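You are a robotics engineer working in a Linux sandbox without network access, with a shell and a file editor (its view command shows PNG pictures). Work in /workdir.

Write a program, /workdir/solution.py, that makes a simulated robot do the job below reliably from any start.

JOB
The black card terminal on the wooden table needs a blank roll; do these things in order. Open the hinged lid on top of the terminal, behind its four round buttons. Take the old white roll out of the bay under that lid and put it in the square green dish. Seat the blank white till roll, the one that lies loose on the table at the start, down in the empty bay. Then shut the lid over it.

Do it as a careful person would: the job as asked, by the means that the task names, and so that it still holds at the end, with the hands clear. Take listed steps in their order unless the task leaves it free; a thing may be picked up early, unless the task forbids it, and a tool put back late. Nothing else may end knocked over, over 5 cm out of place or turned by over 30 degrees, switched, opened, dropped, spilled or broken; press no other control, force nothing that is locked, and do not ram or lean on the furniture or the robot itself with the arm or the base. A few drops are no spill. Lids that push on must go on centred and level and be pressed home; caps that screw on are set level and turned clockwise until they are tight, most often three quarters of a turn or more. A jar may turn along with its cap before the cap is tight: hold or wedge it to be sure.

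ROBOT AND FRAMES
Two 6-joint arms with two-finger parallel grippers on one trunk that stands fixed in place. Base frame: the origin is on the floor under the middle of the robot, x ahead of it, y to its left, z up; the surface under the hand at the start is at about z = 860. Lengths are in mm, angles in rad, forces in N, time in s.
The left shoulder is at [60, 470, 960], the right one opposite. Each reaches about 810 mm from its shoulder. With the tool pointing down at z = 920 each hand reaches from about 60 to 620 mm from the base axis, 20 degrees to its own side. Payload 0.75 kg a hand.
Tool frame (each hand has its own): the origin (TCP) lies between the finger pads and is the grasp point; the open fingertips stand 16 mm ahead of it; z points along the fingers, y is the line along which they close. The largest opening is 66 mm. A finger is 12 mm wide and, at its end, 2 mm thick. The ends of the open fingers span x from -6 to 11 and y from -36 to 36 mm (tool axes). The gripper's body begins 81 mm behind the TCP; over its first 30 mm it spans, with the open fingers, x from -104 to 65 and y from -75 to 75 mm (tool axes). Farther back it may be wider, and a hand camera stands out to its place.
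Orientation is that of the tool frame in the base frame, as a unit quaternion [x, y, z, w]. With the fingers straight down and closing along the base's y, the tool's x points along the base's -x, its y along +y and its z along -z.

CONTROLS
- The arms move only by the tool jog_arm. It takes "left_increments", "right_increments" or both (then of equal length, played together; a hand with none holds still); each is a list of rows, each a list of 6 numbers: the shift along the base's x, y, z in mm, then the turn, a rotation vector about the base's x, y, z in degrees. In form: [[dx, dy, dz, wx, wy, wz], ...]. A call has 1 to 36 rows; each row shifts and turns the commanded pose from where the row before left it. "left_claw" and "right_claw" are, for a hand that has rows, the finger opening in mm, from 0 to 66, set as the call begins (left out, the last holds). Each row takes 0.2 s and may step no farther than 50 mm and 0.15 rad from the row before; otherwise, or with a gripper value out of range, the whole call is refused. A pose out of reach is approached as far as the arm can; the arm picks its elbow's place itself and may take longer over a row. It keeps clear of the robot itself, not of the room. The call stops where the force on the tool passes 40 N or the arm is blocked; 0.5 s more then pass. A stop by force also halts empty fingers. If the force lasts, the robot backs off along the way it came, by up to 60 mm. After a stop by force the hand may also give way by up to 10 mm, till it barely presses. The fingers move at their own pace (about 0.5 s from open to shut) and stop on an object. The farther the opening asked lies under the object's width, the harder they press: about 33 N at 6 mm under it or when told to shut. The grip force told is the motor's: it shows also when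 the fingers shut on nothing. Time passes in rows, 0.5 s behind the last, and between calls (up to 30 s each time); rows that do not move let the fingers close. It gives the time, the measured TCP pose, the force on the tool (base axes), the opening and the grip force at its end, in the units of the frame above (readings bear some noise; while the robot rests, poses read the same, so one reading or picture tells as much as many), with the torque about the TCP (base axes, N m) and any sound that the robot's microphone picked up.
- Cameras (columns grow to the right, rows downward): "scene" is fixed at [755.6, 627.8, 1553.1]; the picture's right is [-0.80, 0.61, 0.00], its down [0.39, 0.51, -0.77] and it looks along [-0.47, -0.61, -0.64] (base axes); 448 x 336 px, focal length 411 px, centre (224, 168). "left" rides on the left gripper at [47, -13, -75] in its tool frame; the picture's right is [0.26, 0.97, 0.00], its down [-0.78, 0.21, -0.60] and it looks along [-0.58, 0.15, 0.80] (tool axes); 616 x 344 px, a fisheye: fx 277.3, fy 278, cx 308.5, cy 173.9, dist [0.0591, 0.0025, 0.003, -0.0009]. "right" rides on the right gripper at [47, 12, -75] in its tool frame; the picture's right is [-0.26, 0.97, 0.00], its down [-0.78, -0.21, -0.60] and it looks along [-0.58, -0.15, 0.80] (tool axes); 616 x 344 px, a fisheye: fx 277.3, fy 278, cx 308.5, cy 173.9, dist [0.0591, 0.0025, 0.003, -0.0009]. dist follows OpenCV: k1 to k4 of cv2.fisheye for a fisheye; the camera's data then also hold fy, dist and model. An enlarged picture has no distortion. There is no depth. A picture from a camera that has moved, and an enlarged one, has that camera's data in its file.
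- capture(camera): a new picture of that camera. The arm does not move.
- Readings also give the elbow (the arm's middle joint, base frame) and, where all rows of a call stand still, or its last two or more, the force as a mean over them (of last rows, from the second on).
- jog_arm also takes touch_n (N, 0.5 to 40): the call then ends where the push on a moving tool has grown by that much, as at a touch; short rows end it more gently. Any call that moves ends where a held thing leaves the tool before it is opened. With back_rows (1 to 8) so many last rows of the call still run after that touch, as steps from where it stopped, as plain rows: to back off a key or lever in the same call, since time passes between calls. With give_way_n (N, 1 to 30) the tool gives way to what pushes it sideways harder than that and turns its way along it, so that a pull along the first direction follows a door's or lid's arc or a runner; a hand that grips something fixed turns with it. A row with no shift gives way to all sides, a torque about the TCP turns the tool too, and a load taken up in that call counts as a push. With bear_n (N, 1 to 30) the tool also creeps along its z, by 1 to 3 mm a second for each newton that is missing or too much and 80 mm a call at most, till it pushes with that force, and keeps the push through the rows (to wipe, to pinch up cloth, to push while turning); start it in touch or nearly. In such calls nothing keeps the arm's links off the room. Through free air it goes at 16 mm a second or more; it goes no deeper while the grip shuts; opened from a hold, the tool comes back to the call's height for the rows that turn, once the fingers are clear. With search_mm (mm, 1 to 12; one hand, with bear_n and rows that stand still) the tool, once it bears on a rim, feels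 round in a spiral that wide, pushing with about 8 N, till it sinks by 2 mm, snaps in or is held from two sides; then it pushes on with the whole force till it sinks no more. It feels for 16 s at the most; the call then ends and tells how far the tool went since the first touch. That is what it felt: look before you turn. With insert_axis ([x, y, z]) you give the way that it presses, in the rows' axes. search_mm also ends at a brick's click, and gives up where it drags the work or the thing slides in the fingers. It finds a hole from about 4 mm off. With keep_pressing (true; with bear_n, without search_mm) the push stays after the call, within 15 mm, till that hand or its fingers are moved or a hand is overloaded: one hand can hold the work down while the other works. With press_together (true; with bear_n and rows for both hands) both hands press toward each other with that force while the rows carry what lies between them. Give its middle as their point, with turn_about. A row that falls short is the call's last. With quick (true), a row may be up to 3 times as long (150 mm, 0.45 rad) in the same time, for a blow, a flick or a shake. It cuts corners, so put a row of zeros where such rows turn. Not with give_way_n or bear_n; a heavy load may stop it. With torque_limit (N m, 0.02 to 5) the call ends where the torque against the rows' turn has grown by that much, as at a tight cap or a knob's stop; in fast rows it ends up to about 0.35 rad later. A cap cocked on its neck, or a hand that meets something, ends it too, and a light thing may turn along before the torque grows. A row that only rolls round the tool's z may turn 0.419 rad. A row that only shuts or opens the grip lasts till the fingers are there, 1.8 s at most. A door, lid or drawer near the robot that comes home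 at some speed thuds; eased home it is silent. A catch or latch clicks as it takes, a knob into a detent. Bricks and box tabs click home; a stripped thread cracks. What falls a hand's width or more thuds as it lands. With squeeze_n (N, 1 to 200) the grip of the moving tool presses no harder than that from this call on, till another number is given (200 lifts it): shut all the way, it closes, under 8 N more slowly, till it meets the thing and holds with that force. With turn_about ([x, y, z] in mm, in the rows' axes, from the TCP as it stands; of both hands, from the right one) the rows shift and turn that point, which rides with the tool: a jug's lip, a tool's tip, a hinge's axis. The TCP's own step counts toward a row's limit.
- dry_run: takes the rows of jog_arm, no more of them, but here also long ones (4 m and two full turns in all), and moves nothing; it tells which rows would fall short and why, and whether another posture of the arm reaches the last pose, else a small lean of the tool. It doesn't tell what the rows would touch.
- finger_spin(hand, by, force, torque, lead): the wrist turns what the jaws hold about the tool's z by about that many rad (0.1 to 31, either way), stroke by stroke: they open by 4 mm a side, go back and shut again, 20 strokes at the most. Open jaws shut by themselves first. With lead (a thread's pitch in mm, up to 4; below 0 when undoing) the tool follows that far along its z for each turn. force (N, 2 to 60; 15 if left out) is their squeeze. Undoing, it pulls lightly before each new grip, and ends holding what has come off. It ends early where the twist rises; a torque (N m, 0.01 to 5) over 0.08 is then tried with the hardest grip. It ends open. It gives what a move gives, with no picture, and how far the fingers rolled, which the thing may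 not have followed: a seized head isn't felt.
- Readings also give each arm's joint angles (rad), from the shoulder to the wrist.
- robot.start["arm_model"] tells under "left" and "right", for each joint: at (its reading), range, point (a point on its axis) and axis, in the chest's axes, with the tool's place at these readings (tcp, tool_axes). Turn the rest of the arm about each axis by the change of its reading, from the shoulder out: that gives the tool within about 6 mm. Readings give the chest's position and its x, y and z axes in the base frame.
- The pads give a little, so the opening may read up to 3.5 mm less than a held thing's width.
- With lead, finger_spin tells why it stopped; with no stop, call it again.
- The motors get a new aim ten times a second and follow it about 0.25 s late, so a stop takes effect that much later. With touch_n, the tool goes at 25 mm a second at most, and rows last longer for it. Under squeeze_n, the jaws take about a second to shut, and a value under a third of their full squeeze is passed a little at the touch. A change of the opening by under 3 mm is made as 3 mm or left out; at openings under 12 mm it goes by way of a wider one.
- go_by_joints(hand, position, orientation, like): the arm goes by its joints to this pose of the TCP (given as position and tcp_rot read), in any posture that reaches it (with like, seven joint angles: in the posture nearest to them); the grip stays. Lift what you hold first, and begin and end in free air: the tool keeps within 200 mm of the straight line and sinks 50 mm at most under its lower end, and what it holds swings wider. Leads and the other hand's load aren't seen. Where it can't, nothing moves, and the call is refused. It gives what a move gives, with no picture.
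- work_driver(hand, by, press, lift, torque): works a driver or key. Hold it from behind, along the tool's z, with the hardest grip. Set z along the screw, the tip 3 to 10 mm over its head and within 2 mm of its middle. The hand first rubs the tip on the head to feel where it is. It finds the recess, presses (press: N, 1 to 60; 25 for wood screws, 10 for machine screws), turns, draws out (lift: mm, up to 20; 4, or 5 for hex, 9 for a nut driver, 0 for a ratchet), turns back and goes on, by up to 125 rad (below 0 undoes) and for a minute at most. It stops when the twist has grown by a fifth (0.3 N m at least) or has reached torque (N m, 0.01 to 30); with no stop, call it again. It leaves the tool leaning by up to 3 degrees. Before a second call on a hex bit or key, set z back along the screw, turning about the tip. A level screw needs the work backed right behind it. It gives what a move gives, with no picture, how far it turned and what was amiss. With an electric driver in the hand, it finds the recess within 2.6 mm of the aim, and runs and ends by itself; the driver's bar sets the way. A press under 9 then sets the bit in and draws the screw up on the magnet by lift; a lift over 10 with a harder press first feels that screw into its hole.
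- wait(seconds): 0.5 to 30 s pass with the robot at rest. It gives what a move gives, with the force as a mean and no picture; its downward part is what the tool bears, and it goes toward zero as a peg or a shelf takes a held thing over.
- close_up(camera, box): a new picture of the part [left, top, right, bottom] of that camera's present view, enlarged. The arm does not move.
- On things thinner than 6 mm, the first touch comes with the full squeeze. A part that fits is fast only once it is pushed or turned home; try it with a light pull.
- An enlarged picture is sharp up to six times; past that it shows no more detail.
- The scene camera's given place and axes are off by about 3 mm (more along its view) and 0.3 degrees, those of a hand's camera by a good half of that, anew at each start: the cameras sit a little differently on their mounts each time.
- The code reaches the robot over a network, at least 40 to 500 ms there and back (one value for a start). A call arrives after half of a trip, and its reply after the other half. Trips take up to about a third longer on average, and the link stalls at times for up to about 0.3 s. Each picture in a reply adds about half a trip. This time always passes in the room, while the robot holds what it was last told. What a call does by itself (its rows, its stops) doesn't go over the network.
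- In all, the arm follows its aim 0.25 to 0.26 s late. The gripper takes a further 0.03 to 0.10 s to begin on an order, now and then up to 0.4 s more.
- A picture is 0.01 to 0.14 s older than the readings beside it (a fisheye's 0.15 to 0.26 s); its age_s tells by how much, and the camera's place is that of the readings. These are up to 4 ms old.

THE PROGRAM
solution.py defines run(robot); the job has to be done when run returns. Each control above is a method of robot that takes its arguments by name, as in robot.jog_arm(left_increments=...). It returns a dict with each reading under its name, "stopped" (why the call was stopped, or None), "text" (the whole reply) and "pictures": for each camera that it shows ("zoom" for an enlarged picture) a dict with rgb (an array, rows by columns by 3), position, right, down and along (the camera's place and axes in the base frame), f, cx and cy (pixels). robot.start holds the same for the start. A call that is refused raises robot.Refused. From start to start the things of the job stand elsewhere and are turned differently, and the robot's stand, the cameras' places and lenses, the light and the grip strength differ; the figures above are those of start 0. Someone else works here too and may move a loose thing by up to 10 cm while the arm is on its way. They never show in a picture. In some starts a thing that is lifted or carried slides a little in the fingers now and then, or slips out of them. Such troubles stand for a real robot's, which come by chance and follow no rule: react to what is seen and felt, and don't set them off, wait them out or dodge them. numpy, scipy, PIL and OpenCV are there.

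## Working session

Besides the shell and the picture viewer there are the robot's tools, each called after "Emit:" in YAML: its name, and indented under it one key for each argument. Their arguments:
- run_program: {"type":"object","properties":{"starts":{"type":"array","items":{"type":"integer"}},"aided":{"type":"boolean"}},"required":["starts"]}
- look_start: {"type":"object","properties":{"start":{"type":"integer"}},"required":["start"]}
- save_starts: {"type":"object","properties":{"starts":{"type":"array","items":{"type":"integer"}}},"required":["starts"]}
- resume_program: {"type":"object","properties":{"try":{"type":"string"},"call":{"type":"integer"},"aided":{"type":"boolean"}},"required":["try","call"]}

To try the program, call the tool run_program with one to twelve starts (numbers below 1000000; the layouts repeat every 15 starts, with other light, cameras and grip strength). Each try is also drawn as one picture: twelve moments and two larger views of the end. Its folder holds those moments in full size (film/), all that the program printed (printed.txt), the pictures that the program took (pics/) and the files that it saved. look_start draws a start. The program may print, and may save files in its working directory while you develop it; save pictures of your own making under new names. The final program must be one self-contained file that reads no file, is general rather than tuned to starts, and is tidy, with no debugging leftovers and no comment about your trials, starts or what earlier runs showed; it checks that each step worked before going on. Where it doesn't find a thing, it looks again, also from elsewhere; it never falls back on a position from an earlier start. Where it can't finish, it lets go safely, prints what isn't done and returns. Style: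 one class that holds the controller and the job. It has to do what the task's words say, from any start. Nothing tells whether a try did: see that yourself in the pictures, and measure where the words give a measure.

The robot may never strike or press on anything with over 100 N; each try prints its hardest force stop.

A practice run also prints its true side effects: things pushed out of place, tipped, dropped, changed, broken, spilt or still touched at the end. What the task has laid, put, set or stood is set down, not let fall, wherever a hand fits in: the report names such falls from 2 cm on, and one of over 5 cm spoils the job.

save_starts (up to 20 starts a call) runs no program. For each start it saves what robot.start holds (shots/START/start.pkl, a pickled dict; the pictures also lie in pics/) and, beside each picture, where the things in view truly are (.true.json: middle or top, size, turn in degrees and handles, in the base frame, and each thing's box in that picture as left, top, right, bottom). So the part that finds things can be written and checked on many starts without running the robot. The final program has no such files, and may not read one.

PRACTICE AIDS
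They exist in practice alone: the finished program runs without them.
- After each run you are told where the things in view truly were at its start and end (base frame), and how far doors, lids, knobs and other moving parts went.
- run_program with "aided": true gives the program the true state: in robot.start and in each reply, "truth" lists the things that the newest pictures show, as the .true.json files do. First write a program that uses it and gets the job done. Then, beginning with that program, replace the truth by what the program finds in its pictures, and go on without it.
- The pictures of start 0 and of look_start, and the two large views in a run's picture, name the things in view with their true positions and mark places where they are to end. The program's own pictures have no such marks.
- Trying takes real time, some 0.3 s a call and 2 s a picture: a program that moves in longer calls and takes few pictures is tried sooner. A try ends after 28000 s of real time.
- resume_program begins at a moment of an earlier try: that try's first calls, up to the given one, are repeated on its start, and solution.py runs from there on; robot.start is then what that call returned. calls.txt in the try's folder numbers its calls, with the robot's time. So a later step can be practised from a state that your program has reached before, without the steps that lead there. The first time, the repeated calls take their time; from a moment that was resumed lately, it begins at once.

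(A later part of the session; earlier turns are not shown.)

```bash
cd /workdir; ls; ls dev; wc -l dev/p1.py dev/p2.py dev/dbg.py; cat dev/mk.sh; cat dev/p1.py
```

```text
dev
m.png
m2.png
m_left.png
m_right.png
m_scene.png
pics
runs
shots
solution.py
start0
ba.pkl
ba.py
base.py
calib.py
cam.py
dbg.py
e1.py
e10.py
e2.py
e3.py
e4.py
e5.py
e6.py
e7.py
e8.py
e9.py
kin.py
ld.py
lidfit.py
mk.sh
model.pkl
mont.py
opt.py
opt2.py
opt3.py
p1.py
p1_old.py
p2.py
p2_old.py
t.py
vis.py
x1.py
  498 dev/p1.py
  638 dev/p2.py
   46 dev/dbg.py
 1182 total
cd /workdir; cat dev/p1.py dev/p2.py dev/dbg.py $1 > solution.py; python3 -c "import solution"
"""Changes the paper roll of the card terminal.

Lengths are in mm and angles in rad. A pose is a pair (position, axes), the axes being the
columns of a matrix. The scene camera tells roughly where things are. Before each close
move the hand's camera is fitted to the thing's known edges, which tells how far the hand
truly lies from where its motors read it.
"""
from types import SimpleNamespace as Record

import cv2
import numpy as np
from scipy.ndimage import maximum_filter1d
from scipy.optimize import least_squares
from scipy.spatial.transform import Rotation

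AHEAD, LEFT, UP = np.eye(3)
TABLE = 860.0
SIDE = {"left": 1, "right": -1}

# The terminal, from the table under the middle of its bay; x runs from the buttons to the hinge.
DECK, BUTTON_TOP, BAY_FLOOR, BAY_RIM, PRINTER_TOP = 51.2, 63.7, 38.0, 92.5, 110.0
BUTTONS = {"red": [(-152.3, 25)], "green": [(-152.3, -25)], "white": [(-92.3, 25), (-92.3, -25)]}
HINGE = np.array([52.5, 0, 104])
HANDLE_POST = np.array([-83, 46, 29])       # from the hinge, with the lid shut
LID_OPEN = np.radians(99)
SHELF = np.array([-135, -92, 50])           # a flat spot of the deck that both hands reach

ROLL_RADIUS, CORE_RADIUS, ROLL_HEIGHT = 25.0, 7.8, 40.0
DISH_SIZE, DISH_FLOOR = np.array([150, 125, 35]), 4.0

JOINTS = [0, 1, 3, 4, 5, 6]                 # the readings hold one entry that is no joint
FRICTION = np.array([3.5, 18, 11, 3, 6, 2]) * 1e-3  # by how much each joint trails its aim
PINCH = np.array([8, 0, 16])                # where the fingertips meet a roll, in the tool's frame
LEAST_ELBOW_BEND = .5                       # straighter than this, the arm is hard to steer
WIDE_OPEN = 66
AROUND = np.radians(np.arange(-180, 180, 6))
UPRIGHT = np.cos(np.radians(12))            # the least upward part of a standing roll's axis
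WORKSPACE = np.array([450, 0, TABLE])       # the middle of what the arms reach

GREY, RED, GREEN, BLUE = (.33, .34, .33), (1, -1, 0), (-1, 1, 0), (0, .3, .7)


# ---------------------------------------------------------------- geometry

def unit(vectors):
    vectors = np.asarray(vectors, float)
    return vectors / np.linalg.norm(vectors, axis=-1, keepdims=True)


def distance(point, other):
    """How far two points lie apart, seen from above."""
    return np.hypot(*(point - other)[:2])


def turn(vector):
    return Rotation.from_rotvec(vector).as_matrix()


def turn_between(start, end):
    return Rotation.from_matrix(end @ start.T).as_rotvec()


def axes_along(z, x_towards):
    y = unit(np.cross(z, x_towards))
    return np.column_stack([np.cross(y, unit(z)), y, unit(z)])


def from_frame(pose, points):
    return pose[0] + np.asarray(points, float) @ pose[1].T


def into_frame(pose, points):
    return (np.asarray(points, float) - pose[0]) @ pose[1]


def shifted(pose, by):
    return pose[0] + by, pose[1]


def between(start, end, step):
    """Evenly spaced poses after `start`, up to `end`."""
    shift, twist = end[0] - start[0], turn_between(start[1], end[1])
    count = int(max(np.linalg.norm(shift), 300 * np.linalg.norm(twist)) / step) + 1
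    return [(start[0] + shift * part, turn(twist * part) @ start[1])
            for part in np.arange(1, count + 1) / count]


def block(low, high, pose=(np.zeros(3), np.eye(3))):
    """A box, as the half spaces `normals @ point <= limits`."""
    normals = np.vstack([pose[1].T, -pose[1].T])
    return normals, np.r_[high, -np.array(low)] + normals @ pose[0]


def behind(eye, points, solids):
    """Which points one of the convex solids hides from the eye."""
    hidden = np.zeros(len(points), bool)
    for normals, limits in solids:
        rate = (points - eye) @ normals.T
        crossing = (limits - normals @ eye) / np.where(rate == 0, 1e-9, rate)
        hidden |= np.where(rate < 0, crossing, 0).max(1) < np.where(rate >= 0, crossing, 1).min(1).clip(max=1)
    return hidden


def finger_solids(width):
    """The two fingers in the tool's frame, with a margin."""
    return [(np.array([[0, 0, 1], [0, -side, 0], [0, side, .46], [-1, 0, .42], [1, 0, .3], [0, 0, -1]]),
             np.array([16, -width / 2, width / 2 + 9.4, 6.2, 15.3, 90]) + 2.5) for side in (1, -1)]


def hand_points(width):
    """Points on the outer edges of the fingers, their rail and the camera housings, in the tool's frame."""
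    lines = [[(-25, -75, -81), (15, -75, -81), (15, 75, -81), (-25, 75, -81), (-25, -75, -81)],
             [(44, -22, -72), (62, -22, -82), (62, 22, -82), (44, 22, -72)],
             [(-25, -21, -92), (-106, -21, -92), (-125, -21, -120), (-125, 21, -120), (-106, 21, -92), (-25, 21, -92)]]
    for side in (1, -1):
        lines += [[(tip, side * (width / 2 + 2), 16), (waist, side * (width / 2 + 26), -36),
                   (base, side * (width / 2 + 28), -60)] for tip, waist, base in ((.5, -21, -30), (10.5, 21, 26))]
    return np.vstack([np.linspace(start, end, 16) for line in lines for start, end in zip(line, line[1:])])


def clearance(points, solids):
    return min((points @ normals.T - limits).max(1).min() for normals, limits in solids)


def roll_grip(top, heading, lean, depth):
    """The pose that pinches a roll `depth` under its top, the fingers leaning towards `heading`."""
    way = turn(heading * UP) @ AHEAD
    axes = axes_along(np.sin(lean) * way - np.cos(lean) * UP, -way)
    return top - depth * UP - axes @ PINCH, axes


def stand_off(grip):
    """The pose from which the hand's camera first looks at a roll that is to be gripped."""
    return from_frame(grip, [18, 0, -88]), grip[1]


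def ways_to_hold(axis, tight):
    """Grips on a roll with that axis; `up` is the end that is then turned up, if the roll is to stand."""
    depth = 11 if tight else 17
    if axis[2] > UPRIGHT:
        for lean in np.radians(np.arange(12, 43, 3)):
            yield Record(headings=AROUND, lean=lean, end_lean=lean, depth=depth, span=2 * ROLL_RADIUS, up=UP)
        return
    for up in (axis, -axis):
        heading, tilt = np.arctan2(up[1], up[0]), np.arccos(up[2])
        for lean in np.radians(np.arange(-45, 56, 5)):
            for turned, end_lean in ((0, lean + tilt), (np.pi, lean - tilt)):
                if -.8 < end_lean < 1:
                    yield Record(headings=[heading + turned], lean=lean, end_lean=end_lean, depth=27,
                                 span=2 * ROLL_RADIUS, up=up)
        if abs(up[2]) < .35:
            for lean in np.radians(np.arange(0, 43, 6)):
                yield Record(headings=heading + np.radians([80, 90, 100]), lean=lean, end_lean=lean, depth=depth,
                             span=ROLL_HEIGHT, up=None)


# ---------------------------------------------------------------- arm kinematics

def forward(arm, angles):
    """The tool's pose at these joint angles, and its Jacobian."""
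    origin, axes, points, directions = np.zeros(3), np.eye(3), [], []
    for point, turned, axis in zip(arm.points, turn(arm.axes * (angles - arm.at)[:, None]), arm.axes):
        points.append(origin + axes @ point)
        directions.append(axes @ axis)
        origin, axes = origin + axes @ (point - turned @ point), axes @ turned
    position = origin + axes @ arm.tool[0]
    jacobian = np.hstack([np.cross(directions, position - np.array(points)), 200 * np.array(directions)]).T
    return (position, axes @ arm.tool[1]), jacobian


def inverse(arm, pose, angles):
    """The joint angles near `angles` that come nearest to the pose, and by how much they miss it."""
    for _ in range(60):
        reached, jacobian = forward(arm, angles)
        miss = np.r_[pose[0] - reached[0], 200 * turn_between(reached[1], pose[1])]
        if np.linalg.norm(miss) < .02:
            break
        step = np.linalg.solve(jacobian.T @ jacobian + 50 * np.eye(6), jacobian.T @ miss)
        angles = np.clip(angles + step / max(1, 5 * np.abs(step).max()), *arm.limits)
    return angles, np.linalg.norm(miss)


# ---------------------------------------------------------------- pictures

def camera_pose(picture):
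    left, _, right = np.linalg.svd(np.column_stack([picture["right"], picture["down"], picture["along"]]))
    return np.array(picture["position"], float), left @ right


def project(view, points):
    x, y, z = np.moveaxis(into_frame(view.pose, points), -1, 0)
    if view.distortion is None:
        scale = 1 / np.maximum(z, 1e-3)
    else:
        radius = np.maximum(np.hypot(x, y), 1e-9)
        angle = np.arctan2(radius, z)
        scale = angle * np.polyval([*view.distortion[::-1], 1], angle ** 2) / radius
    return view.centre + view.focal * np.stack([x * scale, y * scale], -1)


def displaced(view, change, pivot=None):
    """The view with its camera shifted and turned by `change` (about the pivot, else about itself)."""
    pivot = view.pose[0] if pivot is None else pivot
    turned = turn(change[3:])
    pose = pivot + turned @ (view.pose[0] - pivot) + change[:3], turned @ view.pose[1]
    return Record(**{**vars(view), "pose": pose})


def tool_of(view):
    """The pose of the hand that carries the view's camera."""
    axes = view.pose[1] @ view.mount[1].T
    return view.pose[0] - axes @ view.mount[0], axes


def sample(image, pixels):
    table = pixels.reshape(len(pixels), -1, 2).astype(np.float32)
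    colours = cv2.remap(image, table, None, cv2.INTER_LINEAR, borderMode=cv2.BORDER_REPLICATE)
    return colours.reshape(*pixels.shape[:-1], -1)


def visible(view, points, solids=()):
    pixels, local = project(view, points), into_frame(view.pose, points)
    seen = ((pixels > 3) & (pixels < np.array(view.image.shape[1::-1]) - 4)).all(1) & (unit(local)[:, 2] > .42)
    if view.mount is not None:
        seen &= ~behind(view.mount[0], from_frame(view.mount, local), view.own_parts)
    return seen & ~behind(view.pose[0], points, solids)


def grid(reach, cell):
    steps = np.arange(-reach, reach + cell / 2, cell)
    return np.stack([*np.meshgrid(steps, steps), np.zeros((len(steps),) * 2)], -1)


def plan_view(view, middle, reach, cell=2.0):
    """The picture as seen from above on the level through `middle`: points, colours, and which are seen."""
    points = middle + grid(reach, cell)
    seen = visible(view, points.reshape(-1, 3)).reshape(points.shape[:2])
    return points, sample(view.image, project(view, points)), seen


def peaks(score, count, least):
    """Rows and columns of the highest local maxima."""
    rows, columns = np.nonzero((score >= cv2.dilate(score, np.ones((15, 15)))) & (score > least))
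    order = np.argsort(-score[rows, columns])[:count]
    return list(zip(rows[order], columns[order]))


# ---------------------------------------------------------------- edge models
# An edge point is a row of: place (3), normal (3), tangent (3), the mix of colours that rises along
# the normal (3), and whether it shows only from the side that the normal points to (1).

def outline(corners, height, colour, count=5, closed=True):
    corners = np.array(corners, float)
    sides = zip(corners, np.roll(corners, -1, 0) if closed else corners[1:])
    return np.array([[*(start + (end - start) * part), height, *np.cross(UP, way), *way, *colour, 0]
                     for start, end in sides for way in [unit([*(end - start), 0])]
                     for part in (np.arange(count) + .5) / count])


def rectangle(x0, x1, y0, y1):
    return [(x0, y0), (x1, y0), (x1, y1), (x0, y1)]


def ring(middle, radius, colour, count=24, far_half=True):
    angles = np.arange(count) * 2 * np.pi / count
    outward = np.column_stack([np.cos(angles), np.sin(angles), 0 * angles])
    return np.array([[*(middle + radius * way), *-way, *np.cross(UP, way), *colour, far_half] for way in outward])


def terminal_edges():
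    """Buttons, their labels, the card pad with its letters, and the mat."""
    edges = [outline(rectangle(-161.9, -92.1, -151.4, -61.8), DECK, (-1, 0, 1), 8),
             outline(rectangle(-212.1, 68, -190.1, 80.2), 5.5, (-.6, -.4, 0), 14)]
    for stroke in ([(-107.6, -92.7), (-103.5, -92.7), (-103.5, -70), (-107.6, -70)],
                   [(-107.6, -78.5), (-129.9, -78.5), (-129.9, -84.3), (-107.6, -84.3)],
                   [(-129.9, -116.8), (-103.5, -107.2), (-103.5, -100.5), (-129.9, -90.9)],
                   [(-103.5, -132), (-103.5, -120.1), (-129.9, -120.1), (-129.9, -125.6)]):
        edges.append(outline(stroke, DECK, GREY, 3, closed=False))
    for name, colour in (("red", RED), ("green", GREEN), ("white", GREY)):
        for x, y in BUTTONS[name]:
            edges.append(ring(np.array([x, y, BUTTON_TOP]), 12, colour))
            edges.append(outline(rectangle(x - 29.7, x - 18.3, y - 20.1, y + 20.1), DECK, GREY))
    return np.vstack(edges)


def terminal_solids(pose, lid_angle, wall=10):
    """The terminal as boxes, the buttons last. Thicker walls of the bay tell better how deep a finger would cut in."""
    lid = from_frame(pose, HINGE), pose[1] @ turn(lid_angle * LEFT)
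    areas = [(-190, -52, -163, 57, DECK - 2), (-54, 56, -163, -53, PRINTER_TOP), (-54, 56, -54, 56, BAY_FLOOR),
             (-45 - wall, -45, -54, 56, BAY_RIM), (45, 45 + wall, -54, 56, BAY_RIM),
             (-54, 56, -46 - wall, -46, BAY_RIM), (-54, 56, 46, 46 + wall, BAY_RIM),
             *((x - 11, x + 11, y - 11, y + 11, BUTTON_TOP - 3) for spots in BUTTONS.values() for x, y in spots)]
    return [block((-106, -54, -13), (2, 54, 4), lid), block((-91, -55, 0), (-75, 55, 42), lid),
            *(block((x0, y0, 0), (x1, y1, height), pose) for x0, x1, y0, y1, height in areas)]


def roll_edges(top):
    return np.vstack([ring(top, ROLL_RADIUS, BLUE, 64, False), ring(top, CORE_RADIUS, -np.array(BLUE), 32, False)])


def roll_outline(pose, eye):
    """The outline and the core of a roll, as seen from the eye. The pose has its middle and, along z, its axis."""
    x, y, z = into_frame(pose, eye)
    edges = []
    for end in (1, -1):
        middle = end * ROLL_HEIGHT / 2 * UP
        rim = ring(middle, ROLL_RADIUS, BLUE, 48, False)
        rim[:, 3:6] = unit(-rim[:, :3])
        edges.append(rim[(rim[:, :2] @ [x, y] > ROLL_RADIUS ** 2) != (end * z > ROLL_HEIGHT / 2)])
        if end * z > ROLL_HEIGHT / 2 + .2 * np.hypot(x, y):
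            edges.append(ring(middle, CORE_RADIUS, -np.array(BLUE), 16, False))
        way = turn((np.arctan2(y, x) + end * np.arccos(min(1, ROLL_RADIUS / np.hypot(x, y)))) * UP) @ AHEAD
        edges.append([[*(ROLL_RADIUS * way + along * UP), *-way, *UP, *BLUE, 0] for along in np.linspace(-17, 17, 12)])
    return placed(pose, np.vstack(edges))


def placed(pose, edges):
    return np.column_stack([from_frame(pose, edges[:, :3]), edges[:, 3:6] @ pose[1].T, edges[:, 6:9] @ pose[1].T,
                            edges[:, 9:]])


def edges_in_view(view, edges, solids):
    rays = unit(edges[:, :3] - view.pose[0])
    facing = (edges[:, 12] == 0) | ((rays * edges[:, 3:6]).sum(1) < .08)
    return edges[visible(view, edges[:, :3], solids) & facing & (rays[:, 2] < -.2)]


def edges_in_picture(view, edges):
    """Pixel, tangent and normal of each edge point."""
    points, normals = edges[:, :3], edges[:, 3:6]
    pixels = project(view, points)
    tangents = unit(project(view, points + edges[:, 6:9]) - pixels)
    across = tangents @ [[0, 1], [-1, 0]]
    return pixels, tangents, across * np.sign(((project(view, points + normals) - pixels) * across).sum(1))[:, None]


def trace(view, edges, reach):
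    """Where, within `reach` pixels along its normal, each edge truly lies, and whether it was found."""
    pixels, tangents, normals = edges_in_picture(view, edges)
    steps = np.arange(-reach - 1.5, reach + 1.51, .5)
    strips = pixels[:, None] + steps[:, None] * normals[:, None]
    profile = sum(np.einsum("nsc,nc->ns", sample(view.image, strips + side * tangents[:, None]), edges[:, 9:12])
                  for side in (-1, 0, 1)) / 3
    slope, steps = (profile[:, 4:] - profile[:, :-4]) / 2, steps[3:-3]
    crest = (slope[:, 1:-1] >= slope[:, :-2]) & (slope[:, 1:-1] > slope[:, 2:])
    rows, best = np.arange(len(edges)), np.argmax(crest * slope[:, 1:-1] * np.exp(-.5 * (steps / reach) ** 2), 1)
    before, top, after = (slope[rows, best + k] for k in range(3))
    offsets = steps[best] + .25 * np.clip((before - after) / np.minimum(before - 2 * top + after, -1e-6), -1, 1)
    return pixels + offsets[:, None] * normals, normals, crest[rows, best] & (top > 2.5)


def best_shift(view, edges, shifts, blur):
    """Of the ways to shift the edges in the picture (pixels, by edge and way), the best match and its number."""
    pixels, _, normals = edges_in_picture(view, edges)
    image, tried, step = cv2.GaussianBlur(view.image, (0, 0), blur), pixels[:, None] + shifts, 1.25 * blur * normals[:, None]
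    rise = np.einsum("ntc,nc->nt", sample(image, tried + step) - sample(image, tried - step), edges[:, 9:12])
    score = (rise / (np.abs(rise) + 15)).mean(0)
    return score.max(), score.argmax()


def swivelled(view, edges, span):
    """The view with its camera turned, by up to `span`, to where the edges match the picture best."""
    turns, results = grid(span, 1 / 160).reshape(-1, 3), []
    for roll in np.radians([0, -2, 2, -4, 4, -6, 6]):
        rolled = displaced(view, np.r_[0, 0, 0, roll * view.pose[1][:, 2]])
        pixels = project(rolled, edges[:, :3])
        rates = [(project(displaced(rolled, np.r_[0, 0, 0, .01 * axis]), edges[:, :3]) - pixels) / .01
                 for axis in rolled.pose[1].T]
        score, best = best_shift(rolled, edges, np.einsum("tk,knp->ntp", turns, rates), view.focal[0] / 200)
        results.append((score, displaced(rolled, np.r_[0, 0, 0, rolled.pose[1] @ turns[best]])))
    return max(results, key=lambda result: result[0])[1]


def register(view, edges, solids, spread, span=0.0, pivot=None):
    """Moves the view's camera till the model's edges lie on those of the picture.

    `spread` tells how far it may be expected to shift and turn. Gives the moved view, the
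    number of edge points that then agree, and their share of those in view.
    """
    change, scale = np.zeros(6), max(1, view.focal[0] / 400)
    if span and len(in_view := edges_in_view(view, edges, solids)):
        change[3:] = turn_between(view.pose[1], swivelled(view, in_view, span).pose[1])
    for reach in scale * np.array([7, 5, 3.5, 2.5, 2]):
        moved = displaced(view, change, pivot)
        in_view = edges_in_view(moved, edges, solids)
        if len(in_view) < 12:
            return view, 0, 0.0
        targets, normals, found = trace(moved, in_view, reach)

        def misses(guess):
            pixels = project(displaced(view, guess, pivot), in_view[found, :3])
            return np.r_[((pixels - targets[found]) * normals[found]).sum(1), .5 * scale * guess / spread]

        fit = least_squares(misses, change, loss="cauchy", f_scale=reach / 4, x_scale=spread)
        change = fit.x
    agreeing = int((np.abs(fit.fun[:-6]) < scale).sum())
    return displaced(view, change, pivot), agreeing, agreeing / len(in_view)


# ---------------------------------------------------------------- finding things

def terminal_guesses(view):
    """Poses at which a red, a green and two white spots lie like the terminal's buttons, the best first."""
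    points, colours, seen = plan_view(view, WORKSPACE + BUTTON_TOP * UP, 450)
    red, green, blue = np.moveaxis(colours, -1, 0)
    tints = {"red": red - 2 * np.maximum(green, blue) + np.minimum(green, blue),
             "green": 2 * (green - np.maximum(red, blue)), "white": colours.min(-1)}
    spots = {name: (cv2.GaussianBlur(tint.clip(0), (0, 0), 2.5) - cv2.GaussianBlur(tint.clip(0), (0, 0), 9)) * seen
             for name, tint in tints.items()}
    guesses = []
    for row, column in peaks(spots["red"], 12, 5):
        tried = []
        for yaw in np.radians(np.arange(-180, 180, 1.5)):
            axes = turn(yaw * UP)
            origin = points[row, column] - axes @ [*BUTTONS["red"][0], BUTTON_TOP]
            scores = [sample(spots[name], (from_frame((origin, axes), [[[x, y, 0]]]) - points[0, 0])[..., :2] / 2).item()
                      for name in spots for x, y in BUTTONS[name]]
            tried.append((np.prod(np.clip(scores, 0, None)) ** .25, (origin, axes)))
        guesses.append(max(tried, key=lambda guess: guess[0]))
    return [pose for score, pose in sorted(guesses, key=lambda guess: -guess[0])[:3] if score > 8]


def roll_guesses(view, middle, reach, count=3):
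    """Points on the level of `middle` that look like a white disc with a dark core, the best first."""
    points, colours, seen = plan_view(view, middle, reach)
    white = cv2.GaussianBlur(colours.min(-1), (0, 0), .8)
    ways = [np.round(8.5 * np.array([np.cos(angle), np.sin(angle)])).astype(int) for angle in np.arange(16) * np.pi / 8]
    around = np.sort([np.where(np.roll(seen, way, (0, 1)), np.roll(white, way, (0, 1)), 255) for way in ways], 0)
    shown = sum(np.roll(seen, way, (0, 1)).astype(int) for way in ways)
    core = cv2.GaussianBlur(colours[..., 1], (0, 0), 1.8)
    score = (around[1] - core - .5 * (around[7] - around[1])) / (around[1] + 40) * (seen & (shown >= 10))
    return [points[row, column] for row, column in peaks(score.astype(np.float32), count, .12)]


def white_spots(view, middle, reach, count=4):
    """Points on the level of `middle` that show a patch as white and as large as a roll, the best first."""
    points, colours, seen = plan_view(view, middle, reach)
    white = colours.min(-1) * seen
    around = cv2.GaussianBlur(white, (0, 0), 18) / (cv2.GaussianBlur(seen.astype(np.float32), (0, 0), 18) + .01)
    score = cv2.GaussianBlur(white, (0, 0), 6) - around
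    return [points[row, column] for row, column in peaks(score, count, 15)]


def fit_lying_roll(view, middle, reach, solids):
    """The pose of a roll that lies on its side near that point, if the picture shows one."""
    places, eye = middle + grid(reach, 2.0).reshape(-1, 3), view.pose[0]
    shifts, results = project(view, places) - project(view, middle), []
    for heading in np.radians(np.arange(0, 180, 10)):
        axes = axes_along(turn(heading * UP) @ AHEAD, UP)
        score, best = best_shift(view, roll_outline((middle, axes), eye), shifts,
                                 1.5 * view.focal[0] / np.linalg.norm(middle - eye))
        results.append((score, (places[best], axes)))
    fits = []
    for _, pose in sorted(results, key=lambda result: -result[0])[:4]:
        for _ in range(3):
            fitted, count, share = register(view, roll_outline(pose, eye), solids, np.repeat([5, .1], 3), pivot=pose[0])
            pose = from_frame(view.pose, into_frame(fitted.pose, pose[0])), view.pose[1] @ fitted.pose[1].T @ pose[1]
        fits.append((count, share, pose))
    count, share, pose = max(fits, key=lambda fit: fit[0])
    facing = axes_along(pose[1][:, 2], unit(eye - pose[0]) + UP)
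    side = from_frame((pose[0], facing), [(23, y, z) for y in (-9, 0, 9) for z in np.linspace(-15, 15, 7)])
    white = sample(view.image, project(view, side)).min(-1)
    print(0, 'lying', count, round(share, 2), round(white.min() / white.max(), 2), pose[0], pose[1][:, 2].round(2).tolist())  #DEV
    return pose if count > 40 and share > .65 and white.min() > .6 * white.max() else None


def dish_guess(views):
    """The pose of the green oblong that fits the pictures best, and the share of it that shows green."""
    evidence = 0
    for view in views:
        points, colours, seen = plan_view(view, WORKSPACE + 22 * UP, 600, 4.0)
        red, green, blue = np.moveaxis(colours, -1, 0)
        is_green = green > 1.12 * np.maximum(red, blue) + 4
        is_wood = (red > 1.15 * blue + 10) & (red > green) & (red > 90)
        evidence = np.clip(evidence + seen * (is_green.astype(np.float32) - is_wood), -1, 1)
    results = []
    for yaw in range(0, 180, 6):
        shape = cv2.fillConvexPoly(np.zeros((57, 57), np.float32), np.int32(16 * cv2.boxPoints(
            ((28, 28), (DISH_SIZE[0] / 4, DISH_SIZE[1] / 4), yaw))), 1, shift=4)
        score = cv2.filter2D(evidence, -1, shape / shape.sum(), borderType=cv2.BORDER_CONSTANT)
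        results.append((score.max(), points[score > score.max() - .01].mean(0), yaw))
    share, point, yaw = max(results, key=lambda result: result[0])
    return (np.array([*point[:2], TABLE]), turn(np.radians(yaw) * UP)), share


def handle_match(view, terminal, angle):
    """How well the picture shows the lid's dark handle where it is at that angle."""
    bar = [((-83, y, 34), LEFT) for y in np.linspace(-35, 35, 14)]
    posts = [((-83, y, z), UP) for y in (47, -47) for z in np.linspace(7, 23, 5)]
    points, directions = map(np.array, zip(*bar, *posts))
    lid = from_frame(terminal, HINGE), terminal[1] @ turn(angle * LEFT)
    points = from_frame(lid, points)
    across = unit(np.cross(directions @ lid[1].T, points - view.pose[0]))
    strips = points[:, None] + np.array([-7.5, -4.5, 4.5, 7.5])[:, None] * across[:, None]
    grey = np.log(sample(view.image, project(view, strips)).mean(-1) + 12)
    rise = np.stack([grey[:, 0] - grey[:, 1], grey[:, 3] - grey[:, 2]])
    edges = np.maximum(rise, -.3 * rise) / (np.abs(rise) + .15)
    return ((edges.mean(0) + edges.min(0)) / 2 * visible(view, points, [block((-104, -52, -11), (0, 52, 1.5), lid)])).mean()
```

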